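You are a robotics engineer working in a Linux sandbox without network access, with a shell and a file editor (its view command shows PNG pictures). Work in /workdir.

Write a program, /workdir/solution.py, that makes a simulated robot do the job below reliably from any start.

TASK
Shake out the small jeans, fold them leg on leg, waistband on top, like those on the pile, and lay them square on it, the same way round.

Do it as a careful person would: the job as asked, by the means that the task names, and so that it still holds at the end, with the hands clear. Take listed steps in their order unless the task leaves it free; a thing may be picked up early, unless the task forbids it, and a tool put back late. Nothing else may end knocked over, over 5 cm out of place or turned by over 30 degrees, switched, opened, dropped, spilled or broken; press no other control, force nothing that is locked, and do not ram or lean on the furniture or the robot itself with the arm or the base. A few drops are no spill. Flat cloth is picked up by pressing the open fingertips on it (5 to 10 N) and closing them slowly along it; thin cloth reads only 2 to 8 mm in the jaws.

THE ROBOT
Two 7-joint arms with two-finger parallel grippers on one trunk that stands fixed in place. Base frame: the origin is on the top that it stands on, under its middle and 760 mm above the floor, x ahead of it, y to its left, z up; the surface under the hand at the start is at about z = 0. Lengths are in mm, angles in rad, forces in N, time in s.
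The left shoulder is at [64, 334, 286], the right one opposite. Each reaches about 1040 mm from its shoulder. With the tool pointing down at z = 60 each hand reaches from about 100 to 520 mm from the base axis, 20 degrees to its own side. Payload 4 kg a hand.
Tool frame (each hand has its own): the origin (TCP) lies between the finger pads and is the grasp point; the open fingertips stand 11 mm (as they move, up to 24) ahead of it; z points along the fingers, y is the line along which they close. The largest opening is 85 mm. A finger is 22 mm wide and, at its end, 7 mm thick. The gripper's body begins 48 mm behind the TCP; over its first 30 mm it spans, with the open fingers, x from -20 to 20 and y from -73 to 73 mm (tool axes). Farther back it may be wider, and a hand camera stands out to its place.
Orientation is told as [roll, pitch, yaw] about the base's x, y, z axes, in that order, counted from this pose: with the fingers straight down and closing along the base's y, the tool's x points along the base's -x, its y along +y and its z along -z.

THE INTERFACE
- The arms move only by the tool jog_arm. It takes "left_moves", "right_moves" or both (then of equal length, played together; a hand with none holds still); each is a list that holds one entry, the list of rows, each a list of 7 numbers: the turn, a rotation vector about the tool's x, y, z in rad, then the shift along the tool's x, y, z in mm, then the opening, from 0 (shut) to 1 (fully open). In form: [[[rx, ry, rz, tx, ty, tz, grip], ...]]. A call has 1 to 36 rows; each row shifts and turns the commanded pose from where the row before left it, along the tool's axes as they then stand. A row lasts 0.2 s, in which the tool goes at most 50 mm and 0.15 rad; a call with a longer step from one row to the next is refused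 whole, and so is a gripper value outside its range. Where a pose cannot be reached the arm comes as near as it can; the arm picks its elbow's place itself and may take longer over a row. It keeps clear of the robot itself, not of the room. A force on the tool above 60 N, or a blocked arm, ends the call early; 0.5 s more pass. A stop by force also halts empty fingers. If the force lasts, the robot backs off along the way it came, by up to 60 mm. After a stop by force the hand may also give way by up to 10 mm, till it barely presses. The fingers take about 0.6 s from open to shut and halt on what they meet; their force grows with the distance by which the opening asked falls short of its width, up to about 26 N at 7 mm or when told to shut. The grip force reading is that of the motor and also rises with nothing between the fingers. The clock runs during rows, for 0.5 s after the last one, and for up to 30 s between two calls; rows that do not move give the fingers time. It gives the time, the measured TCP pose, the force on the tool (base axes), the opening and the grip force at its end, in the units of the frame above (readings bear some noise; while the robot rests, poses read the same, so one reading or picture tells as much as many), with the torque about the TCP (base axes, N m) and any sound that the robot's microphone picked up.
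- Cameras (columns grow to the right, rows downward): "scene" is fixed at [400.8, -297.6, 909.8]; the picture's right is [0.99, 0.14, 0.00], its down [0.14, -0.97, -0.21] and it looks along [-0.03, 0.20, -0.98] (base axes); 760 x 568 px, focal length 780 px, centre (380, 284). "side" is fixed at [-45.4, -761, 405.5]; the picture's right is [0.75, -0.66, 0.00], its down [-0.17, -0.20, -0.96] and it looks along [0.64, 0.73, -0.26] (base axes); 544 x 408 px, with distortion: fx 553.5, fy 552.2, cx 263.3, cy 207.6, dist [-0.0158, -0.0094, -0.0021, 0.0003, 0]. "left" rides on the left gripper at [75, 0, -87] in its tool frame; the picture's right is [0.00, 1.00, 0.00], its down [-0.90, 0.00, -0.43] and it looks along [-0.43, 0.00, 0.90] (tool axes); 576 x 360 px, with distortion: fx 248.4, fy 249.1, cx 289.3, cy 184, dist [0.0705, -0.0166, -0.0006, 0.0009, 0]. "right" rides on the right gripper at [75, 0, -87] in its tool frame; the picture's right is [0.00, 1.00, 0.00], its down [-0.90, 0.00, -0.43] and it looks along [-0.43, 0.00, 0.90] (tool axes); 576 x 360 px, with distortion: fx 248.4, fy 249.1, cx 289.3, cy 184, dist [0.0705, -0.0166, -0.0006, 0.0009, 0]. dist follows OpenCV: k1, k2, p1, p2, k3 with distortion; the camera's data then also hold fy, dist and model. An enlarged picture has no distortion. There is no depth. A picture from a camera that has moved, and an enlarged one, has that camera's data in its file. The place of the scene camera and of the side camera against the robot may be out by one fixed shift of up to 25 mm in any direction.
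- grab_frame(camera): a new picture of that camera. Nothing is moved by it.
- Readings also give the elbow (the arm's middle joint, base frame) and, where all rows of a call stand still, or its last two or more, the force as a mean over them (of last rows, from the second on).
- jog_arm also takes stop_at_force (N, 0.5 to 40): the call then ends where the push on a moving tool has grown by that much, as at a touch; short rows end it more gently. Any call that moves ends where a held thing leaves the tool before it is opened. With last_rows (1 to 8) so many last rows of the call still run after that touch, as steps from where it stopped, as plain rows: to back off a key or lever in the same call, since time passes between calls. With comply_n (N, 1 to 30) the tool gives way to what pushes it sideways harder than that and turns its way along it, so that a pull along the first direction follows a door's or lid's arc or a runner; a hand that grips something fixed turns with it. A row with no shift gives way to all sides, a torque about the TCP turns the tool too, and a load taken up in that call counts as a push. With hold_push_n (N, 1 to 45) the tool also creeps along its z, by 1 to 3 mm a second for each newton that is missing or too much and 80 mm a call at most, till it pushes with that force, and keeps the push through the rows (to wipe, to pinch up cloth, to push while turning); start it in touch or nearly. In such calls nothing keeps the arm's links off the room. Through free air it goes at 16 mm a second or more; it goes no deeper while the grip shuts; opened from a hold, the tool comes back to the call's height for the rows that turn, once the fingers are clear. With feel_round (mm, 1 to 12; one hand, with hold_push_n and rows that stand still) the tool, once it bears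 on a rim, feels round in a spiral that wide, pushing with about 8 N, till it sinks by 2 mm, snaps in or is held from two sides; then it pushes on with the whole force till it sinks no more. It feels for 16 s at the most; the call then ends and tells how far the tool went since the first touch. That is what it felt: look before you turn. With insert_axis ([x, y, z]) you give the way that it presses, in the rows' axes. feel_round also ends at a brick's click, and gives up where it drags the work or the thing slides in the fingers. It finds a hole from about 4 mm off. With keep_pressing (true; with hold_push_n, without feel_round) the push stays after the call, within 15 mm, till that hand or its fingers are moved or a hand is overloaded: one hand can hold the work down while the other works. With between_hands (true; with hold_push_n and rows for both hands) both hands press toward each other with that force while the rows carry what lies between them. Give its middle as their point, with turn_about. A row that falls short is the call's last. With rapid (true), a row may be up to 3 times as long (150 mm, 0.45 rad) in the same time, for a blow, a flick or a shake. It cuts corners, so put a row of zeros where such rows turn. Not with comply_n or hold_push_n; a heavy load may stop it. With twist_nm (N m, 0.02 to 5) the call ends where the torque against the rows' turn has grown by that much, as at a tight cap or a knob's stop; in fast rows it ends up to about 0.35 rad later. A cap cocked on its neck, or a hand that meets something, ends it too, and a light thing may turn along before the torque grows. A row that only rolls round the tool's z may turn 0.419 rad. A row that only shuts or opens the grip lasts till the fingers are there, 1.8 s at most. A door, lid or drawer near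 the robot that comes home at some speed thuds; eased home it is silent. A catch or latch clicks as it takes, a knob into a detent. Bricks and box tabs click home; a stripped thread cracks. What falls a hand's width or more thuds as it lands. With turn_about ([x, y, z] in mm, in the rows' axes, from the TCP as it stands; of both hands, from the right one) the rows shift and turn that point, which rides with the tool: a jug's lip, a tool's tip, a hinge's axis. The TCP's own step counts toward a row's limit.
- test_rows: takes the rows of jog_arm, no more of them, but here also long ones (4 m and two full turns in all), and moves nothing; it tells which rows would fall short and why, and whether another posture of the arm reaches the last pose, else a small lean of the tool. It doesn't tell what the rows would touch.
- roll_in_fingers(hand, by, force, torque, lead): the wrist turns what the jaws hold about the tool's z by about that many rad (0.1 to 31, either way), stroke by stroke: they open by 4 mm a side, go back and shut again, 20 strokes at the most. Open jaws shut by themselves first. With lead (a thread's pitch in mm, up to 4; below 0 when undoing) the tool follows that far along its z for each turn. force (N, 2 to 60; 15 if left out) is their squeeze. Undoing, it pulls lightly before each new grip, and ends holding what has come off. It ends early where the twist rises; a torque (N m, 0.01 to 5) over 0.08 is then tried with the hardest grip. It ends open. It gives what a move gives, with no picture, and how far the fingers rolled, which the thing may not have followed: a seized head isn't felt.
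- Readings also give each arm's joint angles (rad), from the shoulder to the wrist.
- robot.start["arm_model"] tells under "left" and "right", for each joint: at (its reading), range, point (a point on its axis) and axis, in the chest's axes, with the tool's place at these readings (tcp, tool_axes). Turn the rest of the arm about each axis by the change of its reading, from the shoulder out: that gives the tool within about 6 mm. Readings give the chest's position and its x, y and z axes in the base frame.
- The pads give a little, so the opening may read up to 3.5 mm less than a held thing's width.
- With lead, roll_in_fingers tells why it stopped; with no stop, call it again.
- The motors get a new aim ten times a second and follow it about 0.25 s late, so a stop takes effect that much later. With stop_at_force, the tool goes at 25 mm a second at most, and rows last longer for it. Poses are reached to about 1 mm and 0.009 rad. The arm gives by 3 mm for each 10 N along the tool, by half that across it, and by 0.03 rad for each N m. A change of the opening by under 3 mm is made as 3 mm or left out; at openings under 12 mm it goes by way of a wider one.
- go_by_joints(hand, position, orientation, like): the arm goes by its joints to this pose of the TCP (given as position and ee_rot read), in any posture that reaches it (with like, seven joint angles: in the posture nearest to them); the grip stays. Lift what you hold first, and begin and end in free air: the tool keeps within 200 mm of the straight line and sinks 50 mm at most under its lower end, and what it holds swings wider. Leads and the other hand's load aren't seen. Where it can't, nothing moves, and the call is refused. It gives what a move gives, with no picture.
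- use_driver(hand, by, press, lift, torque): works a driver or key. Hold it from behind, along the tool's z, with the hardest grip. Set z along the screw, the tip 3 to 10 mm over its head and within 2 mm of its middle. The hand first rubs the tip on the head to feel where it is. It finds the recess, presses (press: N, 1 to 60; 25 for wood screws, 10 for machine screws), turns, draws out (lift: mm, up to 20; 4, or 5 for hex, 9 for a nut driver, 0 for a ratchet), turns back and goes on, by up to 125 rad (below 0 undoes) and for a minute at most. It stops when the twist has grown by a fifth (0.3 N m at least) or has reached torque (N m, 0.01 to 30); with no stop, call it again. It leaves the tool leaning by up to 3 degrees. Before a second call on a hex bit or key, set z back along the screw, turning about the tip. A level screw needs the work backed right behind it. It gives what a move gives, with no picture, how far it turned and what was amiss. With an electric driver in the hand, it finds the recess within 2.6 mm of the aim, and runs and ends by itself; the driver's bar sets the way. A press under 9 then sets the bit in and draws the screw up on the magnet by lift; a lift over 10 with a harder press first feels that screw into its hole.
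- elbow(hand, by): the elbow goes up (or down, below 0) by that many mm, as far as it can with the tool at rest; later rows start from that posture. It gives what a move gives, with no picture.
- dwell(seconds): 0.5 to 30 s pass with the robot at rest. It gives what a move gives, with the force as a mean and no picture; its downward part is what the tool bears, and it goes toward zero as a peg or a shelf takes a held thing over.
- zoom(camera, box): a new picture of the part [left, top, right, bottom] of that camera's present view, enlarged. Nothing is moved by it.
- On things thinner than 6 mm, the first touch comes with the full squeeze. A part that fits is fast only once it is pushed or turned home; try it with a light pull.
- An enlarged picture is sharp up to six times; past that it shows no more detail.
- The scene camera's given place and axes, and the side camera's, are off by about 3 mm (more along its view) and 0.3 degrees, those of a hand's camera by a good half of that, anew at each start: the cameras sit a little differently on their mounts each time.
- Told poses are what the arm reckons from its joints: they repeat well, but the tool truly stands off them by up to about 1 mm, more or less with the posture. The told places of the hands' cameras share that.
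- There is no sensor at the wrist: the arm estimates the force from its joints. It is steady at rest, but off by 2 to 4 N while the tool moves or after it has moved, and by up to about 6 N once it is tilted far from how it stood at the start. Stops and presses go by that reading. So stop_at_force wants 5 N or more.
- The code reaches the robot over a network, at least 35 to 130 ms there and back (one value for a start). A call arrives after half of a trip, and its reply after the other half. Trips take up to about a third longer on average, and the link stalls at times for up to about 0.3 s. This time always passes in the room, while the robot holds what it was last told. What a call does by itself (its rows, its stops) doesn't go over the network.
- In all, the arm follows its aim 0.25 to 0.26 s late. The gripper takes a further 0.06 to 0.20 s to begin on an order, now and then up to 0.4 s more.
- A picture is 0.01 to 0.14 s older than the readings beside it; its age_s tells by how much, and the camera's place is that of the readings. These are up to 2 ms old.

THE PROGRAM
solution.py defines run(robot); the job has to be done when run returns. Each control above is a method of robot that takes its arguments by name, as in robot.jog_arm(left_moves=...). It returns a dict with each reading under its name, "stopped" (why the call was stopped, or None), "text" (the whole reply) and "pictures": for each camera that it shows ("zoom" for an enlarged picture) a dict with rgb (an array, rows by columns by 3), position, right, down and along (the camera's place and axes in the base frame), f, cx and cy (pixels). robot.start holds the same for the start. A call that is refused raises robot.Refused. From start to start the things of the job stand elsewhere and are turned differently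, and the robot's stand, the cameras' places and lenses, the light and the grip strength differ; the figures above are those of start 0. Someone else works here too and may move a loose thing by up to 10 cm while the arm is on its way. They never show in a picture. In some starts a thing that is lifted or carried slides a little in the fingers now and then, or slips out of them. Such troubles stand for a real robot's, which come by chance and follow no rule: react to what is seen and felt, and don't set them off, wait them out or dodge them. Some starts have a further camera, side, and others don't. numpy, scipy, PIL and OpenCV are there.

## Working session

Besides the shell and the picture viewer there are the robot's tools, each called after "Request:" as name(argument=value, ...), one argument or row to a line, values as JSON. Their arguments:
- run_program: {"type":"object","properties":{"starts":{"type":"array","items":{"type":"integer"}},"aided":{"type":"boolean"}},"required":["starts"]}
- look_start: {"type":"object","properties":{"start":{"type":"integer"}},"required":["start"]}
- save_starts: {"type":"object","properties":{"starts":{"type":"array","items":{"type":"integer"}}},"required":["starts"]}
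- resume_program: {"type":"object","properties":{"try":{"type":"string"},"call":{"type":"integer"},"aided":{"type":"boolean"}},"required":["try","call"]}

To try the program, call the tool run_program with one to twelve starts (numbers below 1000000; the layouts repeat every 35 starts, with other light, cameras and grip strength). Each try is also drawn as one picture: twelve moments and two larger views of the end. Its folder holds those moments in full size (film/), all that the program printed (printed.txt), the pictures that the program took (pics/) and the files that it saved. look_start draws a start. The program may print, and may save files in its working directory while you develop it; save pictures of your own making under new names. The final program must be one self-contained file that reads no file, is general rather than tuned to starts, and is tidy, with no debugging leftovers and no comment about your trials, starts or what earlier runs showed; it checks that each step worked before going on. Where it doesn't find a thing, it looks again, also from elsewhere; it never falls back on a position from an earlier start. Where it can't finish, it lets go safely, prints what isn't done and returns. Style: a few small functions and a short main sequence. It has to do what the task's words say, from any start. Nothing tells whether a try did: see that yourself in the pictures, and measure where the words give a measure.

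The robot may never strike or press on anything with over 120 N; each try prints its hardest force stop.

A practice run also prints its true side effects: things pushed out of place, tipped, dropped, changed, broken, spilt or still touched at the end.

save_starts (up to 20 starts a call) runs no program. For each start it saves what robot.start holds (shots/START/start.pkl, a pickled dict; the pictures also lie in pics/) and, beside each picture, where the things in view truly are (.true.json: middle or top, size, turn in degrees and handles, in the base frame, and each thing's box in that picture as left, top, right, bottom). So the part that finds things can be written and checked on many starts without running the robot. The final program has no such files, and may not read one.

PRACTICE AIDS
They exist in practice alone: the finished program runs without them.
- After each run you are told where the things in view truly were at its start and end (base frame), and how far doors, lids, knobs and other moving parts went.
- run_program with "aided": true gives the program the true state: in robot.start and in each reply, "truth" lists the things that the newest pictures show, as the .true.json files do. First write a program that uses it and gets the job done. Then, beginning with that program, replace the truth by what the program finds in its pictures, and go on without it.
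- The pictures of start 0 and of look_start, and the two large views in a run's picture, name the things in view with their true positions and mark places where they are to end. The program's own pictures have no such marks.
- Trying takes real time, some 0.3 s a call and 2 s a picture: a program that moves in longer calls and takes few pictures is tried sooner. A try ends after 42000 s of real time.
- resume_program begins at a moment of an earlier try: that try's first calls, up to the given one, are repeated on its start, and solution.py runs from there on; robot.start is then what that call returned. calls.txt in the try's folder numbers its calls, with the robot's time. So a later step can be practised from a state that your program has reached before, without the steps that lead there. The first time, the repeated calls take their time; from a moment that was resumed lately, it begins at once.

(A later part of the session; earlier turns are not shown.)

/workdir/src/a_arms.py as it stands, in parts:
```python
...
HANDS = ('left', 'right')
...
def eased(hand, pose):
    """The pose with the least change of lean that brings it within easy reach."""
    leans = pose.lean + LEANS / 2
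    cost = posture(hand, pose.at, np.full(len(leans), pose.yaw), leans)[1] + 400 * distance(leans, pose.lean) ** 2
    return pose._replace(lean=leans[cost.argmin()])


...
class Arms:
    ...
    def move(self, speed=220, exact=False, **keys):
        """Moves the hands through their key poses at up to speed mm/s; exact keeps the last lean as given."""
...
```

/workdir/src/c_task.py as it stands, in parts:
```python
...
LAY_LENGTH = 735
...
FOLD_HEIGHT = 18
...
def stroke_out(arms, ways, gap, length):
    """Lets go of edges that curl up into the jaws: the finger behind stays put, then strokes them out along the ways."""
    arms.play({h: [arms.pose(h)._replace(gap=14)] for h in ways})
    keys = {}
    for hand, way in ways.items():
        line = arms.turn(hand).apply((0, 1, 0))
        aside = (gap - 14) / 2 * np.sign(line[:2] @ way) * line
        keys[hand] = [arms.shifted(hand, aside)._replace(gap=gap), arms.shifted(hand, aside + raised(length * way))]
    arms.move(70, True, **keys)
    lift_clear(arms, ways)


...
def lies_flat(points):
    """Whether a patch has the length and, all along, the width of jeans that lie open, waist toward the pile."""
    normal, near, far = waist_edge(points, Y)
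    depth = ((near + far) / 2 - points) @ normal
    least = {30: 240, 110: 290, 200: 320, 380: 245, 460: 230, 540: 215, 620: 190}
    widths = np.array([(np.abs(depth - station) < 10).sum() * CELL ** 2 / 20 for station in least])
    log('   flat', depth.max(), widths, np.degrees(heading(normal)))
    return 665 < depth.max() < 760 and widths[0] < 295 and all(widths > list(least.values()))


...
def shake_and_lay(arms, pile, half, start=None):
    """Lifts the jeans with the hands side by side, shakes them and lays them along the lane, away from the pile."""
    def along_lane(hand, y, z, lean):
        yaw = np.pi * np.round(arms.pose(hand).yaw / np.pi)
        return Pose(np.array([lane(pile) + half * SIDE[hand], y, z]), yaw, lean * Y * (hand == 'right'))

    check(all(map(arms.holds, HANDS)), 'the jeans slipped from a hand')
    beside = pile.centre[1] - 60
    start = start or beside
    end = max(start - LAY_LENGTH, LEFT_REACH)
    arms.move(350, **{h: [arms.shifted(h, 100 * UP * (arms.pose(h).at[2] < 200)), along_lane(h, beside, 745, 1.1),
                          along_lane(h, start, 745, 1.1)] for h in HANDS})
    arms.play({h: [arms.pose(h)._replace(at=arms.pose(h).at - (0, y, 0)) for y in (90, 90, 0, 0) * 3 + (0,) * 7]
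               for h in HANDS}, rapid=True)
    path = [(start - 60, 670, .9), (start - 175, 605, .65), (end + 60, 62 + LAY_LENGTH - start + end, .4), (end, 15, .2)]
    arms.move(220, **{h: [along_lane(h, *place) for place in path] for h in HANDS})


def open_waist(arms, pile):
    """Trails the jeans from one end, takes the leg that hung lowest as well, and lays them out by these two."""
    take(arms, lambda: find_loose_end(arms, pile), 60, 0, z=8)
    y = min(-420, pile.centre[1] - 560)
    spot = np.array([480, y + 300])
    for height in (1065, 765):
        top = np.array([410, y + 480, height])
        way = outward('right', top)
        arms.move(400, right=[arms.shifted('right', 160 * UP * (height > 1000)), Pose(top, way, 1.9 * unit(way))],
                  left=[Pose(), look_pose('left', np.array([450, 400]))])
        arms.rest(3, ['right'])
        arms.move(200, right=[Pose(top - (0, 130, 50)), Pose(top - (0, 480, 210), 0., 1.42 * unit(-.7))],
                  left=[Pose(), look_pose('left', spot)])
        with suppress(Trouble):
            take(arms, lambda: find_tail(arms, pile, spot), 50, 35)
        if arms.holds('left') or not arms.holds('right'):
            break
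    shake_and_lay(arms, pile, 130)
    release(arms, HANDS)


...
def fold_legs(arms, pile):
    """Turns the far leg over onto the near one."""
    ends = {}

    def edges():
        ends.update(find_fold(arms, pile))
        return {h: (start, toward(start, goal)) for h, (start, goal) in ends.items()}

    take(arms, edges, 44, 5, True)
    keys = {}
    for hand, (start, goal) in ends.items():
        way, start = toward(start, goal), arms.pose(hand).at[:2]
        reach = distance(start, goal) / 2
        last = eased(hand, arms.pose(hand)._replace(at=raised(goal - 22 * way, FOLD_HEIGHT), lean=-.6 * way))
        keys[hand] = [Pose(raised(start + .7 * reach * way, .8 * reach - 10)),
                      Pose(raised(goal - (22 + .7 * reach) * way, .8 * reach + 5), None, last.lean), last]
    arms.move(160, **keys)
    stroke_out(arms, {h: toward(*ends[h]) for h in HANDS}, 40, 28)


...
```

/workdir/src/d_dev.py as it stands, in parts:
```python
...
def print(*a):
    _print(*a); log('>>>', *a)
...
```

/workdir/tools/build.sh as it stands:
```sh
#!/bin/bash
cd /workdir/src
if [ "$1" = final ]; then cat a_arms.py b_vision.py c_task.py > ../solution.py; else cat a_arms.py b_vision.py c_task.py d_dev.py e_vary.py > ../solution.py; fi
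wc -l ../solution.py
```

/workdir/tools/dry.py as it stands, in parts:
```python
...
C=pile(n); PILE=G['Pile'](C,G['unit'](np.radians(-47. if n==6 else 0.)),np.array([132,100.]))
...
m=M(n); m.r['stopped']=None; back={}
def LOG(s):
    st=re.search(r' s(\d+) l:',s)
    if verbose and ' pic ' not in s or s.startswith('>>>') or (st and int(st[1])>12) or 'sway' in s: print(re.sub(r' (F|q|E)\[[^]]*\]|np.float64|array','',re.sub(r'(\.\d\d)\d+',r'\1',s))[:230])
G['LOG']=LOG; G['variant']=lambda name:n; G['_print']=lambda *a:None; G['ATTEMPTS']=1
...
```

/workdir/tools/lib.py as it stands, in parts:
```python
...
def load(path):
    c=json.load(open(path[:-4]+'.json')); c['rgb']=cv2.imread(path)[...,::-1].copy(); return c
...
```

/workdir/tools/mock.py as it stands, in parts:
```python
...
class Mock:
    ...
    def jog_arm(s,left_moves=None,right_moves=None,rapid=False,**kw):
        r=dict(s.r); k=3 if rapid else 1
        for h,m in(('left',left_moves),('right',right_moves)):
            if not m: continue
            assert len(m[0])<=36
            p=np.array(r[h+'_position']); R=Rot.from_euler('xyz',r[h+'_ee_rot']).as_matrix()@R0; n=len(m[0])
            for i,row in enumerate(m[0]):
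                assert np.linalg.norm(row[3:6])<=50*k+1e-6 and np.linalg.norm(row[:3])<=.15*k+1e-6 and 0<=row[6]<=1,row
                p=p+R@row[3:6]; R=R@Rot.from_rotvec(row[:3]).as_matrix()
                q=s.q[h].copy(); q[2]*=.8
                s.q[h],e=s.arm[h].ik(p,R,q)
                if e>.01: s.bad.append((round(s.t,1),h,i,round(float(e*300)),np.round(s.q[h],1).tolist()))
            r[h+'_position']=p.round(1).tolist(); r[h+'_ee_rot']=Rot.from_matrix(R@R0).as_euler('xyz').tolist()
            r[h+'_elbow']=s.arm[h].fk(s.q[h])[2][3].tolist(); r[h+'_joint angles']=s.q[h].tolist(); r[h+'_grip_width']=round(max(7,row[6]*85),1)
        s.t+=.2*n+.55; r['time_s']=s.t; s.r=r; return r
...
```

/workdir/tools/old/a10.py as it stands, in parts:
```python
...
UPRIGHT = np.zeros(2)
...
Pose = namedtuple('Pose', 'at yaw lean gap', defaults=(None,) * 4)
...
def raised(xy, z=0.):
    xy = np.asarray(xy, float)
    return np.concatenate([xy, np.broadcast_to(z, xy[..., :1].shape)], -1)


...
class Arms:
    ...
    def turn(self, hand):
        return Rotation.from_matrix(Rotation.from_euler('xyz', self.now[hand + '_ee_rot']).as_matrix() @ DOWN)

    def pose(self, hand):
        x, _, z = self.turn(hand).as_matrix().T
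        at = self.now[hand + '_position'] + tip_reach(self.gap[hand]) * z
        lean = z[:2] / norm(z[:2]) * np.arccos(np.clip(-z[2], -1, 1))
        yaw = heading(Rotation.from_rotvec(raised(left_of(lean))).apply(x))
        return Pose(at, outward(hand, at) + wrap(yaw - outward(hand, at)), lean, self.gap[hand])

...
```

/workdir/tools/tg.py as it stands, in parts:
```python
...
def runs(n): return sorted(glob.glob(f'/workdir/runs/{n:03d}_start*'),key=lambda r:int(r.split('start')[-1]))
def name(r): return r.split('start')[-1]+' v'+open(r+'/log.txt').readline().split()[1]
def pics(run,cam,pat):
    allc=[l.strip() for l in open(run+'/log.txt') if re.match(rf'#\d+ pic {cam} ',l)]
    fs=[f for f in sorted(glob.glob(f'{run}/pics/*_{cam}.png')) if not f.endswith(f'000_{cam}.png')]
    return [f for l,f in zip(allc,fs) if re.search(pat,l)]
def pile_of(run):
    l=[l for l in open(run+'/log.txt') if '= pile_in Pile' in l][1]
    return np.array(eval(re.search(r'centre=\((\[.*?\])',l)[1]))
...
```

```bash
cd /workdir; for s in 35 36 37 38 42 43 47 55 58 60; do echo == $s; grep -E '\] (hold_by_hems.move|open_waist\.(hang|lay).move|shake_out.hang)' runs/010_start$s/log.txt | sed -E 's/ l:.* r:/ r:/; s/ F\[[^]]*\]//' | sed -n 2,7p | cut -c1-170; done; cat tools/kin.py
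```

```text
== 35
#17 [37.2/721] hold_by_hems.move s1 r:[411,63,1063] w8.1 L[74,81] q[0.1,0.1,-1.0,0.6,0.4,0.6,-0.2] 
#19 [45.5/1017] hold_by_hems.move s7 r:[411,-420,857] w8.1 L[62,-43] q[-1.1,-0.4,-0.5,0.9,-0.0,1.3,0.4] 
#26 [57.7/1460] hold_by_hems.move s1 r:[412,-420,858] w8.1 L[62,-43] q[-1.1,-0.4,-0.5,0.9,-0.0,1.3,0.4] 
#27 [64.5/1797] open_waist.hang.move s13 r:[195,61,731] w7.5 L[31,36] q[-0.7,-0.3,-1.1,0.6,-0.5,1.8,-0.9] 
#28 [65.6/1847] open_waist.lay.move s0 r:[196,59,719] w7.5 L[19,46] q[-0.2,-0.3,-0.8,0.8,-0.6,1.6,-0.9] 
#30 [72.3/2144] open_waist.lay.move s6 r:[189,-479,14] w7.5 L[0,22] q[-0.6,0.7,0.7,2.4,-0.8,0.8,2.0] 
== 36
#15 [35.9/681] hold_by_hems.move s1 r:[408,58,1066] w8.4 L[73,82] q[0.2,0.1,-0.7,0.6,0.2,0.6,-0.1] 
#17 [43.9/965] hold_by_hems.move s7 r:[409,-421,856] w8.4 L[61,-43] q[-0.9,-0.3,-0.6,0.8,0.2,1.3,0.3] 
#24 [56.7/1457] hold_by_hems.move s2 r:[409,-420,856] w8.4 L[62,-43] q[-0.9,-0.3,-0.6,0.9,0.2,1.3,0.3] 
#25 [58.7/1542] open_waist.hang.move s5 r:[378,-307,828] w8.4 L[87,-29] q[-0.6,-0.7,-0.4,1.5,0.0,0.8,0.1] stopped in row 6 (right hand): the arm was blocked (upper arm on
#39 [75.9/2102] hold_by_hems.move s0 r:[400,-77,41] w4.3 L[0,0] q[0.4,0.6,-0.4,1.9,0.4,0.7,-0.3] 
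#40 [80.2/2236] hold_by_hems.move s1 r:[413,61,1065] w4.3 L[74,81] q[0.2,0.1,-0.8,0.6,0.3,0.6,-0.1] 
== 37
#15 [32.6/557] hold_by_hems.move s1 r:[409,62,1064] w8.0 L[74,81] q[0.3,0.1,-0.7,0.6,0.2,0.6,-0.1] 
#17 [40.2/865] hold_by_hems.move s7 r:[409,-418,854] w7.6 L[61,-43] q[-0.8,-0.3,-0.6,0.9,0.3,1.3,0.3] 
#24 [55.6/1441] hold_by_hems.move s1 r:[409,-418,854] w7.6 L[61,-43] q[-0.8,-0.3,-0.6,0.9,0.3,1.3,0.3] 
#25 [59.8/1613] open_waist.hang.move s4 r:[238,160,727] w7.6 L[27,44] q[-1.1,-0.3,-1.4,0.6,-0.8,1.6,-0.9] 
#26 [62.2/1745] open_waist.lay.move s1 r:[238,358,722] w7.6 L[17,64] q[-1.4,-0.5,-1.7,0.6,-1.2,1.2,-1.0] 
#28 [69.9/2110] open_waist.lay.move s0 r:[238,-304,13] w7.6 L[-13,27] q[-0.7,0.7,-0.3,2.4,-0.3,0.5,0.7] 
== 38
#15 [35.0/648] hold_by_hems.move s1 r:[411,61,1065] w8.4 L[74,81] q[0.2,0.1,-0.8,0.6,0.2,0.6,-0.1] 
#17 [42.9/924] hold_by_hems.move s7 r:[412,-420,856] w7.9 L[62,-43] q[-0.9,-0.3,-0.6,0.9,0.1,1.3,0.3] 
#24 [53.9/1331] hold_by_hems.move s0 r:[412,-420,856] w7.9 L[62,-43] q[-0.9,-0.3,-0.6,0.9,0.1,1.3,0.3] 
#25 [58.1/1497] open_waist.hang.move s5 r:[225,112,731] w7.9 L[29,40] q[-0.9,-0.3,-1.3,0.6,-0.6,1.7,-0.9] 
#26 [60.5/1599] open_waist.lay.move s0 r:[225,312,720] w7.9 L[20,58] q[-1.3,-0.5,-1.6,0.6,-1.0,1.3,-1.0] 
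#28 [68.2/1965] open_waist.lay.move s0 r:[226,-352,15] w7.9 L[-10,28] q[-0.8,0.7,-0.1,2.4,-0.4,0.6,1.0] 
== 42
#15 [36.7/682] hold_by_hems.move s1 r:[409,55,1067] w8.4 L[73,82] q[0.1,0.1,-0.9,0.6,0.2,0.6,-0.1] 
#17 [45.0/959] hold_by_hems.move s7 r:[411,-420,857] w8.4 L[62,-43] q[-1.1,-0.4,-0.5,0.9,0.0,1.3,0.4] 
#24 [56.6/1345] hold_by_hems.move s1 r:[411,-421,857] w8.4 L[62,-43] q[-1.1,-0.4,-0.5,0.9,0.0,1.3,0.4] 
#25 [59.9/1490] open_waist.hang.move s6 r:[307,-146,783] w8.4 L[92,19] q[-0.3,-0.9,-0.3,1.7,-0.5,0.7,-0.0] stopped in row 11 (right hand): the arm was blocked (upper arm 
== 43
#19 [37.3/536] hold_by_hems.move s1 r:[406,62,1065] w6.4 L[73,81] q[0.3,0.1,-0.7,0.6,0.2,0.6,-0.1] 
#21 [45.9/839] hold_by_hems.move s7 r:[411,-420,856] w6.0 L[62,-43] q[-0.9,-0.3,-0.6,0.9,0.2,1.3,0.3] 
#28 [61.7/1355] hold_by_hems.move s1 r:[411,-420,856] w6.0 L[62,-43] q[-0.9,-0.3,-0.6,0.9,0.2,1.3,0.3] 
#29 [65.9/1515] open_waist.hang.move s4 r:[236,162,730] w5.2 L[27,44] q[-1.1,-0.3,-1.4,0.6,-0.8,1.6,-0.9] 
#30 [68.4/1624] open_waist.lay.move s1 r:[235,359,723] w5.2 L[16,64] q[-1.4,-0.5,-1.7,0.6,-1.2,1.2,-1.0] 
#32 [76.1/1994] open_waist.lay.move s0 r:[238,-300,12] w4.8 L[-13,27] q[-0.7,0.7,-0.3,2.4,-0.3,0.5,0.7] 
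== 47
#15 [36.1/655] hold_by_hems.move s0 r:[410,-13,1065] w8.5 L[79,71] q[-0.7,-0.1,-1.1,0.6,-0.5,0.7,0.2] 
#17 [44.2/943] hold_by_hems.move s7 r:[410,-493,854] w8.0 L[54,-50] q[-1.3,-0.3,-0.6,0.8,-0.0,1.3,0.6] 
#24 [55.1/1339] hold_by_hems.move s0 r:[410,-493,854] w8.0 L[54,-50] q[-1.3,-0.3,-0.6,0.8,-0.0,1.3,0.6] 
#25 [59.5/1509] open_waist.hang.move s20 r:[250,-82,760] w8.0 L[105,56] q[0.2,-0.9,-0.5,2.2,-0.6,-0.3,-0.2] stopped in row 16 (right hand): the arm was blocked; the comma
== 55
#15 [35.2/634] hold_by_hems.move s1 r:[412,60,1065] w8.4 L[73,81] q[0.3,0.1,-0.7,0.6,0.2,0.6,-0.1] 
#17 [43.0/921] hold_by_hems.move s7 r:[411,-419,854] w8.4 L[62,-43] q[-1.0,-0.4,-0.6,0.9,0.1,1.3,0.4] 
#24 [53.6/1281] hold_by_hems.move s1 r:[411,-418,854] w8.4 L[62,-43] q[-1.0,-0.4,-0.6,0.9,0.1,1.3,0.4] 
#25 [60.1/1523] open_waist.hang.move s13 r:[197,64,729] w8.4 L[30,36] q[-0.7,-0.3,-1.2,0.6,-0.5,1.8,-0.9] 
#26 [62.6/1616] open_waist.lay.move s0 r:[196,263,721] w8.4 L[16,54] q[-1.3,-0.4,-1.6,0.6,-1.0,1.5,-1.0] 
#28 [70.6/1978] open_waist.lay.move s1 r:[194,-395,9] w8.4 L[-7,28] q[-0.8,0.7,0.2,2.4,-0.5,0.6,1.5] 
== 58
#18 [41.4/685] hold_by_hems.move s1 r:[413,63,1064] w6.8 L[73,82] q[0.1,0.1,-1.0,0.6,0.4,0.6,-0.1] 
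#20 [50.2/997] hold_by_hems.move s7 r:[409,-421,855] w6.4 L[62,-43] q[-1.2,-0.4,-0.5,0.9,-0.2,1.3,0.5] 
#27 [61.1/1369] hold_by_hems.move s3 r:[409,-421,855] w6.4 L[62,-43] q[-1.2,-0.4,-0.5,0.9,-0.2,1.3,0.5] 
#28 [68.1/1688] open_waist.hang.move s21 r:[180,61,728] w6.4 L[25,38] q[-0.6,-0.3,-1.2,0.6,-0.5,1.8,-1.0] 
#29 [70.0/1790] open_waist.lay.move s0 r:[180,58,720] w6.4 L[16,47] q[-0.2,-0.2,-0.7,0.9,-0.6,1.7,-0.9] 
#31 [77.1/2110] open_waist.lay.move s2 r:[173,-475,13] w6.4 L[0,22] q[-0.7,0.7,0.7,2.4,-0.8,0.8,2.0] 
== 60
#15 [34.7/640] hold_by_hems.move s1 r:[414,59,1066] w7.9 L[73,81] q[0.2,0.1,-0.8,0.6,0.2,0.6,-0.1] 
#17 [42.9/933] hold_by_hems.move s7 r:[410,-419,857] w7.9 L[61,-43] q[-0.9,-0.3,-0.6,0.8,0.3,1.3,0.3] 
#24 [54.8/1372] hold_by_hems.move s0 r:[410,-420,858] w7.9 L[61,-43] q[-0.9,-0.3,-0.6,0.8,0.3,1.3,0.3] 
#25 [57.1/1477] open_waist.hang.move s13 r:[376,-334,833] w7.9 L[88,-38] q[-0.6,-0.7,-0.4,1.5,0.1,0.6,0.1] stopped in row 5 (right hand): the arm was blocked (upper arm o
#37 [79.4/2204] hold_by_hems.move s0 r:[418,-91,39] w6.4 L[0,0] q[0.2,0.7,-0.6,1.9,0.6,0.8,-0.6] 
#38 [84.9/2368] hold_by_hems.move s1 r:[411,60,1065] w6.4 L[73,82] q[-1.4,-0.2,-1.6,0.6,-0.9,0.7,0.4] 
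import numpy as np
from scipy.spatial.transform import Rotation as Rot
R0=np.diag([-1.,1,-1])
def rv(v):
    t=np.linalg.norm(v)
    if t<1e-12: return np.eye(3)
    k=v/t; K=np.array([[0,-k[2],k[1]],[k[2],0,-k[0]],[-k[1],k[0],0]])
    return np.eye(3)+np.sin(t)*K+(1-np.cos(t))*K@K
class Arm:
    def __init__(s,start,h):
        m=start['arm_model'][h]; c=np.array(start['chest position'])
        s.at=np.array(m['at']); s.rng=np.array(m['range']); s.P=np.array(m['point'])+c; s.A=np.array(m['axis']); s.A/=np.linalg.norm(s.A,axis=1)[:,None]
        s.tcp=np.array(m['tcp'])+c; s.R=np.array(m['tool_axes']).T
    def fk(s,q):
        R=np.eye(3); t=np.zeros(3); P=[];A=[]
        for i in range(7):
            p=R@s.P[i]+t; a=R@s.A[i]; P.append(p);A.append(a)
            Q=rv(a*(q[i]-s.at[i])); R=Q@R; t=Q@(t-p)+p
        return R@s.tcp+t,R@s.R,np.array(P),np.array(A)
    def ik(s,p,R,q,it=60):
        q=np.array(q,float)
        for _ in range(it):
            t,Q,P,A=s.fk(q)
            e=np.r_[(p-t)/300,Rot.from_matrix(R@Q.T).as_rotvec()]
            if np.abs(e).max()<2e-3: break
            J=np.vstack([np.cross(A,t-P).T/300,A.T])
            dq=J.T@np.linalg.solve(J@J.T+1e-3*np.eye(6),e)
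            dq*=min(1,0.3/np.abs(dq).max())
            q=np.clip(q+dq,s.rng[:,0]+.03,s.rng[:,1]-.03)
        return q,np.abs(e).max()
```

```bash
cd /workdir; python3 - <<'E'
p='/workdir/tools/mock.py'; s=open(p).read()
s=s.replace("q=s.q[h].copy(); q[2]*=.8","q=s.q[h].copy(); q[2]*=.985")
s=s.replace("""                if e>.01:""","""                s.trace.append((round(s.t),h,*s.arm[h].fk(s.q[h])[2][3].round()))
                if e>.01:""")
open(p,'w').write(s)
p='/workdir/tools/dry.py'; s=open(p).read()
s=s.replace("re.sub(r' (F|q|E)\\[","re.sub(r' (F|E%s)\\[")
s=s.replace("|np.float64|array','',","|np.float64|array'%('' if len(sys.argv)>3 else '|q'),'',")
s+="""
for h in('left','right'):
    T=np.array([[t[0],*t[2:]] for t in m.trace if t[1]==h]); k=T[:,1].argmin(); w=np.hypot(np.maximum(T[:,1]-(C[0]-380),0),np.maximum(T[:,2]-(C[1]-912),0))
    print('   elbow',h,'wall gap',T[k,1]-(C[0]-640),'at',T[k,0],*(('wardrobe',w.min().round(),'at',T[w.argmin(),0]) if h=='right' else ()))
"""
open(p,'w').write(s)
p='/workdir/src/c_task.py'; s=open(p).read()
s=s.replace("least = {30: 240, 110: 290, 200: 320,","least = {30: 240, 100: 290, 160: 310,")
s=s.replace("""    path = [(start - 60, 670, .9), (start - 175, 605, .65), (end + 60, 62 + LAY_LENGTH - start + end, .4), (end, 15, .2)]
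    arms.move(220, **{h: [along_lane(h, *place) for place in path] for h in HANDS})
""","""    path = [(start - 60, 670, .9), (start - 175, 605, .65), (end + 60, 62 + LAY_LENGTH - start + end, .4)]
    keys = {h: [along_lane(h, *place) for place in path] for h in HANDS}
    for hand in HANDS:
        last = eased(hand, along_lane(hand, end - 65, 20, .35))
        keys[hand].append(last._replace(at=np.array([last.at[0], end, 12 + 8 * abs(last.lean[1])])))
    arms.move(220, True, **keys)
""")
open(p,'w').write(s)
E
tools/build.sh; python3 tools/dry.py 3 v q | grep -vE 'swing|touch|lift_clear' | cut -c1-235
```

```text
943 ../solution.py
==== 3 [275. 414.]
variant 3 {'HEM_SPREAD': 120,'HEM_GRIP': (44,8,True),'WAIST_EDGE': 35,'FOLD_HEIGHT': 17,'LAST': (45,38,60)}
   = loose_end (([524.,-276.]),([-0.62,0.78]))
#19 [30.6/0] open_waist.pinch s0 l:[394,330,450] w85.1 L[10,0] Y0 q[-0.0,-0.1,0.0,1.5,-0.0,1.6,0.0] r:[508,-256,15] w7 L[0,0] Y7 q[0.1,0.7,-0.0,1.8,0.0,0.6,-0.1] 
#20 [31.4/0] open_waist.move s0 l:[394,330,450] w85.1 L[10,0] Y0 q[-0.0,-0.1,0.0,1.5,-0.0,1.6,0.0] r:[508,-256,50] w7 L[0,0] Y7 q[0.1,0.6,-0.0,1.8,0.0,0.7,-0.1] 
#21 [34.9/0] open_waist.move s1 l:[394,400,450] w85.0 L[10,0] Y-0 q[-0.1,-0.1,0.1,1.4,-0.0,1.6,0.2] r:[410,60,1065] w7 L[73,82] Y48 q[0.1,0.1,-0.9,0.6,0.2,0.6,-0.1] 
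#22 [36.0/0] open_waist.rest s0 l:[394,400,450] w85.0 L[10,0] Y-0 q[-0.1,-0.1,0.1,1.4,-0.0,1.6,0.2] r:[410,60,1065] w7 L[73,82] Y48 q[0.1,0.1,-0.9,0.6,0.2,0.6,-0.1] 
#23 [41.2/1] open_waist.move s7 l:[424,-120,450] w85.0 L[15,-5] Y0 q[0.8,0.6,-0.4,0.7,0.4,1.7,-1.0] r:[410,-420,855] w7 L[61,-43] Y0 q[-0.9,-0.3,-0.6,0.8,0.2,1.3,0.3] 
#28 [47.6/1] open_waist.pinch s0 l:[430,-185,9] w7 L[0,0] Y0 q[0.8,1.1,-0.3,1.1,0.3,1.1,-1.1] r:[410,-420,855] w7 L[61,-43] Y0 q[-0.9,-0.3,-0.6,0.8,0.2,1.3,0.3] 
#29 [48.3/1] open_waist.move s1 l:[430,-185,46] w7 L[0,0] Y0 q[0.8,1.0,-0.3,1.0,0.3,1.1,-1.1] r:[410,-420,855] w7 L[61,-43] Y0 q[-0.9,-0.3,-0.6,0.8,0.2,1.3,0.3] 
#30 [51.9/1] open_waist.shake_and_lay.move s7 l:[530,354,745] w7 L[51,-7] Y0 q[-0.4,0.1,-0.2,0.6,-0.3,1.6,0.1] r:[270,354,745] w7 L[17,68] Y0 q[-1.5,-0.5,-1.7,0.6,-1.3,1.2,-0.9] 
#31 [56.2/1] open_waist.shake_and_lay s0 l:[530,354,745] w7 L[51,-7] Y0 q[-0.4,0.1,-0.1,0.6,-0.3,1.6,0.1] r:[270,354,745] w7 L[17,68] Y0 q[-1.5,-0.5,-1.6,0.6,-1.4,1.2,-0.9] 
#32 [62.0/2] open_waist.shake_and_lay.move s21 l:[530,-381,17] w7 L[17,-34] Y0 q[0.8,1.2,-0.2,1.0,0.2,0.3,-1.1] r:[270,-381,15] w7 L[0,20] Y-0 q[-1.1,0.6,-0.5,2.4,0.1,0.3,0.5] 
#33 [62.7/2] open_waist.release s0 l:[531,-383,15] w50.0 L[17,-34] Y0 q[0.9,1.2,-0.2,1.0,0.2,0.3,-1.1] r:[270,-380,12] w50.0 L[0,20] Y0 q[-1.1,0.7,-0.5,2.4,0.1,0.3,0.5] 
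   = find_waist {'right':(([306.,268.]),([-6.12e-17,-1.00e+00])),'left':(([494.,268.]),([-6.12e-17,-1.00e+00]))}
#42 [76.9/2] shake_out.pinch s0 l:[494,233,9] w7 L[0,0] Y0 q[0.3,0.7,0.1,1.9,-0.1,0.6,-0.1] r:[306,233,9] w7 L[0,0] Y-0 q[1.0,1.0,-0.4,1.2,0.4,1.0,-1.4] 
#43 [77.6/2] shake_out.move s0 l:[494,233,46] w7 L[0,0] Y0 q[0.3,0.6,0.1,1.8,-0.1,0.7,-0.1] r:[306,233,46] w7 L[0,0] Y-0 q[1.0,1.0,-0.4,1.1,0.4,1.1,-1.4] 
#44 [80.4/2] shake_out.shake_and_lay.move s1 l:[492,354,745] w7 L[49,0] Y0 q[0.1,-0.0,0.2,0.6,-0.1,1.7,0.1] r:[308,354,745] w7 L[8,73] Y-0 q[0.8,0.4,-0.7,0.6,0.0,0.9,-1.2] 
#45 [84.7/2] shake_out.shake_and_lay s0 l:[492,354,745] w7 L[49,0] Y-0 q[-0.0,0.0,0.1,0.6,-0.1,1.7,0.1] r:[308,354,745] w7 L[8,73] Y-0 q[0.8,0.4,-0.7,0.6,0.0,0.9,-1.2] 
#46 [90.5/2] shake_out.shake_and_lay.move s1 l:[492,-381,17] w7 L[11,-34] Y-0 q[0.9,1.2,-0.2,1.0,0.0,0.4,-0.9] r:[308,-381,15] w7 L[0,20] Y-0 q[-0.6,0.6,-0.0,2.3,-0.6,0.5,1.2] 
#47 [91.2/2] shake_out.release s0 l:[493,-383,14] w50.0 L[11,-34] Y-0 q[0.9,1.2,-0.2,1.0,0.0,0.4,-0.9] r:[308,-380,12] w50.0 L[0,20] Y-0 q[-0.6,0.6,-0.0,2.3,-0.6,0.5,1.2] 
   = find_hems {'left':(([506.34,264.53]),([-0.03,-0.99])),'right':(([293.65,264.53]),([0.03,-0.99]))}
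#56 [105.4/2] shake_out.lay_by_hems.pinch s0 l:[505,238,8] w7 L[0,0] Y-2 q[0.3,0.7,0.1,1.8,-0.1,0.6,-0.1] r:[295,238,8] w7 L[0,0] Y2 q[1.0,1.0,-0.4,1.2,0.4,1.0,-1.4] 
#57 [106.1/2] shake_out.lay_by_hems.move s0 l:[505,238,46] w7 L[0,0] Y-2 q[0.3,0.6,0.1,1.8,-0.1,0.7,-0.1] r:[295,238,46] w7 L[0,0] Y2 q[1.0,1.0,-0.4,1.1,0.4,1.1,-1.4] 
#58 [108.9/3] shake_out.lay_by_hems.shake_and_lay.move s1 l:[520,354,745] w7 L[50,2] Y-0 q[0.1,0.0,0.2,0.6,-0.1,1.6,0.1] r:[280,354,745] w7 L[6,72] Y0 q[0.8,0.4,-0.6,0.6,0.0,0.9,-1.2] 
#59 [113.2/3] shake_out.lay_by_hems.shake_and_lay s0 l:[520,354,745] w7 L[50,2] Y-0 q[0.0,0.0,0.1,0.6,-0.1,1.6,0.1] r:[280,354,745] w7 L[6,72] Y0 q[0.8,0.4,-0.7,0.6,0.0,0.9,-1.3] 
#60 [121.0/3] shake_out.lay_by_hems.shake_and_lay.move s27 l:[520,-286,101] w7 L[8,-12] Y0 q[0.8,1.1,-0.3,0.6,0.3,1.2,-1.0] r:[280,-286,101] w7 L[-2,25] Y0 q[-0.2,0.3,0.2,2.4,-0.7,0.8,1.0] 
#61 [122.3/3] shake_out.lay_by_hems.shake_and_lay.move s0 l:[520,-381,17] w7 L[17,-34] Y0 q[0.9,1.2,-0.3,1.0,0.3,0.3,-1.1] r:[280,-381,15] w7 L[0,20] Y0 q[-0.5,0.6,0.2,2.4,-0.8,0.5,1.5] 
#64 [123.1/3] shake_out.lay_by_hems.stroke_out s0 l:[520,-381,17] w14.0 L[17,-34] Y0 q[0.9,1.2,-0.3,1.0,0.3,0.3,-1.1] r:[280,-381,15] w14.0 L[0,20] Y-0 q[-0.5,0.6,0.2,2.4,-0.8,0.5,1.5] 
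#65 [124.2/3] shake_out.lay_by_hems.stroke_out.move s0 l:[519,-418,23] w40.0 L[17,-34] Y0 q[0.9,1.2,-0.3,0.8,0.3,0.4,-1.1] r:[280,-418,9] w40.0 L[0,20] Y-0 q[-0.6,0.6,0.2,2.4,-0.8,0.6,1.5] 
   flat 708.0 [275.0,302.0,309.0,290.4,270.8,250.8,232.0] 90.0
>>> Shaking again: the jeans do not lie flat
   = find_waist {'right':(([306.,268.]),([-6.12e-17,-1.00e+00])),'left':(([494.,268.]),([-6.12e-17,-1.00e+00]))}
#76 [138.4/4] shake_out.pinch s0 l:[494,233,9] w7 L[0,0] Y0 q[0.3,0.7,0.1,1.9,-0.1,0.6,-0.1] r:[306,233,9] w7 L[0,0] Y-0 q[1.0,1.0,-0.4,1.2,0.4,1.0,-1.4] 
#77 [139.1/4] shake_out.move s0 l:[494,233,46] w7 L[0,0] Y0 q[0.3,0.6,0.1,1.8,-0.1,0.7,-0.1] r:[306,233,46] w7 L[0,0] Y-0 q[1.0,1.0,-0.4,1.1,0.4,1.1,-1.4] 
#78 [141.9/4] shake_out.shake_and_lay.move s1 l:[492,354,745] w7 L[49,0] Y0 q[0.1,-0.0,0.2,0.6,-0.1,1.7,0.1] r:[308,354,745] w7 L[8,73] Y-0 q[0.8,0.4,-0.7,0.6,0.0,0.9,-1.2] 
#79 [146.2/4] shake_out.shake_and_lay s0 l:[492,354,745] w7 L[49,0] Y-0 q[-0.0,0.0,0.1,0.6,-0.1,1.7,0.1] r:[308,354,745] w7 L[8,73] Y-0 q[0.8,0.4,-0.7,0.6,0.0,0.9,-1.2] 
#80 [152.0/4] shake_out.shake_and_lay.move s1 l:[492,-381,17] w7 L[11,-34] Y-0 q[0.9,1.2,-0.2,1.0,0.0,0.4,-0.9] r:[308,-381,15] w7 L[0,20] Y-0 q[-0.6,0.6,-0.0,2.3,-0.6,0.5,1.2] 
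#81 [152.7/4] shake_out.release s0 l:[493,-383,14] w50.0 L[11,-34] Y-0 q[0.9,1.2,-0.2,1.0,0.0,0.4,-0.9] r:[308,-380,12] w50.0 L[0,20] Y-0 q[-0.6,0.6,-0.0,2.3,-0.6,0.5,1.2] 
   = find_hems {'left':(([506.34,264.53]),([-0.03,-0.99])),'right':(([293.65,264.53]),([0.03,-0.99]))}
#90 [166.9/4] shake_out.lay_by_hems.pinch s0 l:[505,238,8] w7 L[0,0] Y-2 q[0.3,0.7,0.1,1.8,-0.1,0.6,-0.1] r:[295,238,8] w7 L[0,0] Y2 q[1.0,1.0,-0.4,1.2,0.4,1.0,-1.4] 
#91 [167.6/4] shake_out.lay_by_hems.move s0 l:[505,238,46] w7 L[0,0] Y-2 q[0.3,0.6,0.1,1.8,-0.1,0.7,-0.1] r:[295,238,46] w7 L[0,0] Y2 q[1.0,1.0,-0.4,1.1,0.4,1.1,-1.4] 
#92 [170.4/5] shake_out.lay_by_hems.shake_and_lay.move s1 l:[520,354,745] w7 L[50,2] Y-0 q[0.1,0.0,0.2,0.6,-0.1,1.6,0.1] r:[280,354,745] w7 L[6,72] Y0 q[0.8,0.4,-0.6,0.6,0.0,0.9,-1.2] 
#93 [174.7/5] shake_out.lay_by_hems.shake_and_lay s0 l:[520,354,745] w7 L[50,2] Y-0 q[0.0,0.0,0.1,0.6,-0.1,1.6,0.1] r:[280,354,745] w7 L[6,72] Y0 q[0.8,0.4,-0.7,0.6,0.0,0.9,-1.3] 
#94 [182.5/5] shake_out.lay_by_hems.shake_and_lay.move s27 l:[520,-286,101] w7 L[8,-12] Y0 q[0.8,1.1,-0.3,0.6,0.3,1.2,-1.0] r:[280,-286,101] w7 L[-2,25] Y0 q[-0.2,0.3,0.2,2.4,-0.7,0.8,1.0] 
#95 [183.8/5] shake_out.lay_by_hems.shake_and_lay.move s0 l:[520,-381,17] w7 L[17,-34] Y0 q[0.9,1.2,-0.3,1.0,0.3,0.3,-1.1] r:[280,-381,15] w7 L[0,20] Y0 q[-0.5,0.6,0.2,2.4,-0.8,0.5,1.5] 
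#98 [184.6/5] shake_out.lay_by_hems.stroke_out s0 l:[520,-381,17] w14.0 L[17,-34] Y0 q[0.9,1.2,-0.3,1.0,0.3,0.3,-1.1] r:[280,-381,15] w14.0 L[0,20] Y-0 q[-0.5,0.6,0.2,2.4,-0.8,0.5,1.5] 
#99 [185.7/5] shake_out.lay_by_hems.stroke_out.move s0 l:[519,-418,23] w40.0 L[17,-34] Y0 q[0.9,1.2,-0.3,0.8,0.3,0.4,-1.1] r:[280,-418,9] w40.0 L[0,20] Y-0 q[-0.6,0.6,0.2,2.4,-0.8,0.6,1.5] 
   flat 708.0 [275.0,302.0,309.0,290.4,270.8,250.8,232.0] 90.0
>>> Shaking again: the jeans do not lie flat
   = find_waist {'right':(([306.,268.]),([-6.12e-17,-1.00e+00])),'left':(([494.,268.]),([-6.12e-17,-1.00e+00]))}
#110 [199.9/5] shake_out.pinch s0 l:[494,233,9] w7 L[0,0] Y0 q[0.3,0.7,0.1,1.9,-0.1,0.6,-0.1] r:[306,233,9] w7 L[0,0] Y-0 q[1.0,1.0,-0.4,1.2,0.4,1.0,-1.4] 
#111 [200.6/5] shake_out.move s0 l:[494,233,46] w7 L[0,0] Y0 q[0.3,0.6,0.1,1.8,-0.1,0.7,-0.1] r:[306,233,46] w7 L[0,0] Y-0 q[1.0,1.0,-0.4,1.1,0.4,1.1,-1.4] 
#112 [203.4/6] shake_out.shake_and_lay.move s1 l:[492,354,745] w7 L[49,0] Y0 q[0.1,-0.0,0.2,0.6,-0.1,1.7,0.1] r:[308,354,745] w7 L[8,73] Y-0 q[0.8,0.4,-0.7,0.6,0.0,0.9,-1.2] 
#113 [207.7/6] shake_out.shake_and_lay s0 l:[492,354,745] w7 L[49,0] Y-0 q[-0.0,0.0,0.1,0.6,-0.1,1.7,0.1] r:[308,354,745] w7 L[8,73] Y-0 q[0.8,0.4,-0.7,0.6,0.0,0.9,-1.2] 
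#114 [213.5/6] shake_out.shake_and_lay.move s1 l:[492,-381,17] w7 L[11,-34] Y-0 q[0.9,1.2,-0.2,1.0,0.0,0.4,-0.9] r:[308,-381,15] w7 L[0,20] Y-0 q[-0.6,0.6,-0.0,2.3,-0.6,0.5,1.2] 
#115 [214.2/6] shake_out.release s0 l:[493,-383,14] w50.0 L[11,-34] Y-0 q[0.9,1.2,-0.2,1.0,0.0,0.4,-0.9] r:[308,-380,12] w50.0 L[0,20] Y-0 q[-0.6,0.6,-0.0,2.3,-0.6,0.5,1.2] 
   = find_hems {'left':(([506.34,264.53]),([-0.03,-0.99])),'right':(([293.65,264.53]),([0.03,-0.99]))}
#124 [228.4/6] shake_out.lay_by_hems.pinch s0 l:[505,238,8] w7 L[0,0] Y-2 q[0.3,0.7,0.1,1.8,-0.1,0.6,-0.1] r:[295,238,8] w7 L[0,0] Y2 q[1.0,1.0,-0.4,1.2,0.4,1.0,-1.4] 
#125 [229.1/6] shake_out.lay_by_hems.move s0 l:[505,238,46] w7 L[0,0] Y-2 q[0.3,0.6,0.1,1.8,-0.1,0.7,-0.1] r:[295,238,46] w7 L[0,0] Y2 q[1.0,1.0,-0.4,1.1,0.4,1.1,-1.4] 
#126 [231.9/6] shake_out.lay_by_hems.shake_and_lay.move s1 l:[520,354,745] w7 L[50,2] Y-0 q[0.1,0.0,0.2,0.6,-0.1,1.6,0.1] r:[280,354,745] w7 L[6,72] Y0 q[0.8,0.4,-0.6,0.6,0.0,0.9,-1.2] 
#127 [236.2/6] shake_out.lay_by_hems.shake_and_lay s0 l:[520,354,745] w7 L[50,2] Y-0 q[0.0,0.0,0.1,0.6,-0.1,1.6,0.1] r:[280,354,745] w7 L[6,72] Y0 q[0.8,0.4,-0.7,0.6,0.0,0.9,-1.3] 
#128 [244.0/7] shake_out.lay_by_hems.shake_and_lay.move s27 l:[520,-286,101] w7 L[8,-12] Y0 q[0.8,1.1,-0.3,0.6,0.3,1.2,-1.0] r:[280,-286,101] w7 L[-2,25] Y0 q[-0.2,0.3,0.2,2.4,-0.7,0.8,1.0] 
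#129 [245.3/7] shake_out.lay_by_hems.shake_and_lay.move s0 l:[520,-381,17] w7 L[17,-34] Y0 q[0.9,1.2,-0.3,1.0,0.3,0.3,-1.1] r:[280,-381,15] w7 L[0,20] Y0 q[-0.5,0.6,0.2,2.4,-0.8,0.5,1.5] 
#132 [246.1/7] shake_out.lay_by_hems.stroke_out s0 l:[520,-381,17] w14.0 L[17,-34] Y0 q[0.9,1.2,-0.3,1.0,0.3,0.3,-1.1] r:[280,-381,15] w14.0 L[0,20] Y-0 q[-0.5,0.6,0.2,2.4,-0.8,0.5,1.5] 
#133 [247.2/7] shake_out.lay_by_hems.stroke_out.move s0 l:[519,-418,23] w40.0 L[17,-34] Y0 q[0.9,1.2,-0.3,0.8,0.3,0.4,-1.1] r:[280,-418,9] w40.0 L[0,20] Y-0 q[-0.6,0.6,0.2,2.4,-0.8,0.6,1.5] 
   flat 708.0 [275.0,302.0,309.0,290.4,270.8,250.8,232.0] 90.0
>>> Shaking again: the jeans do not lie flat
>>> Starting again: the jeans do not come to lie flat
#141 [255.3/7] put_down s0 l:[379,164,450] w85.0 L[10,0] Y-0 q[0.6,0.0,0.0,1.4,0.1,1.6,-0.5] r:[379,-326,450] w85.0 L[10,0] Y0 q[0.0,-0.1,0.0,1.5,0.0,1.6,-0.0] 
>>> Not done: the jeans are not folded and stacked.
[] 261 7
   elbow left wall gap 348.0 at 113.0
   elbow right wall gap 287.0 at 48.0 wardrobe 181.0 at 113.0
```

```bash
cd /workdir; python3 - <<'E'
p='/workdir/src/c_task.py'; s=open(p).read()
a=s.index("    path = [(start - 60, 670, .9)"); b=s.index("def open_waist")
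s=s[:a]+"""    path = [(start - 60, 670, .9), (start - 175, 605, .6), (end + 60, 62 + LAY_LENGTH - start + end, .1), (end, 12, 0)]
    arms.move(220, **{h: [along_lane(h, *place) for place in path] for h in HANDS})


"""+s[b:]
s=s.replace("""        line = arms.turn(hand).apply((0, 1, 0))
        aside = (gap - 14) / 2 * np.sign(line[:2] @ way) * line
""","""        line = arms.turn(hand).apply((0, 1, 0))
        aside = raised((gap / 2 - 7) * abs(line[:2] @ way) * way, (gap / 2 + 7) * abs(line[2]))
""")
s=s.replace("arms.move(70, True, **keys)","arms.move(70, **keys)")
s=s.replace("""        last = eased(hand, arms.pose(hand)._replace(at=raised(goal - 22 * way, FOLD_HEIGHT), lean=-.6 * way))
""","")
s=s.replace("""Pose(raised(goal - (22 + .7 * reach) * way, .8 * reach + 5), None, last.lean), last]""","""Pose(raised(goal - (22 + .7 * reach) * way, .8 * reach + 5), None, UPRIGHT),
                      Pose(raised(goal - 22 * way, FOLD_HEIGHT))]""")
open(p,'w').write(s)
E
cat > /tmp/e.py <<'E'
import sys; sys.path.insert(0,'/workdir/tools')
from tg import *
G={}; exec(open('/workdir/tools/old/a10.py').read()+open('/workdir/tools/old/b10.py').read(),G)
for pat,sg in(('find_waist',1),('find_fold',-1)):
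  for r in runs(10):
    a,b=pics(r,'left',pat),pics(r,'right',pat)
    if not a: continue
    pile=G['Pile'](pile_of(r),np.array([1.,0]),np.array([132,100.]))
    P=G['jeans_in']([load(a[0]),load(b[0])],pile)
    n,near,far=G['waist_edge'](P,np.array([0,sg*1.])); d=((near+far)/2-P)@n
    print(pat,name(r),[int((np.abs(d-s)<10).sum()*4/20) for s in(30,70,100,130,160,190,220,300,380,460,540,620)])
E
python3 /tmp/e.py
```

```text
find_waist 35 v7 [279, 316, 360, 443, 513, 380, 259, 175, 97, 76, 0, 0]
find_waist 37 v0 [264, 297, 317, 331, 337, 333, 276, 219, 224, 129, 139, 78]
find_waist 38 v8 [266, 299, 321, 338, 320, 336, 258, 186, 214, 211, 83, 89]
find_waist 40 v5 [253, 251, 270, 250, 264, 233, 137, 78, 76, 74, 93, 0]
find_waist 43 v6 [270, 305, 325, 337, 344, 346, 309, 228, 223, 206, 189, 98]
find_waist 55 v1 [248, 262, 295, 341, 387, 314, 276, 156, 190, 73, 111, 0]
find_waist 56 v11 [253, 319, 274, 281, 302, 341, 311, 184, 230, 262, 102, 0]
find_waist 58 v4 [258, 284, 328, 352, 359, 343, 295, 253, 291, 130, 0, 0]
find_fold 35 v7 [292, 325, 336, 337, 338, 337, 326, 294, 268, 248, 240, 214]
find_fold 37 v0 [258, 296, 315, 327, 329, 319, 305, 252, 214, 199, 201, 156]
find_fold 38 v8 [271, 303, 323, 340, 349, 350, 345, 308, 284, 259, 249, 224]
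find_fold 40 v5 [260, 305, 318, 334, 353, 350, 349, 309, 277, 261, 250, 212]
find_fold 43 v6 [276, 307, 327, 341, 350, 354, 353, 323, 300, 271, 263, 255]
find_fold 55 v1 [270, 284, 283, 309, 313, 322, 327, 294, 269, 250, 243, 206]
find_fold 56 v11 [293, 314, 321, 326, 335, 330, 317, 277, 245, 234, 220, 148]
find_fold 58 v4 [261, 289, 305, 316, 322, 331, 329, 306, 285, 259, 251, 230]
```

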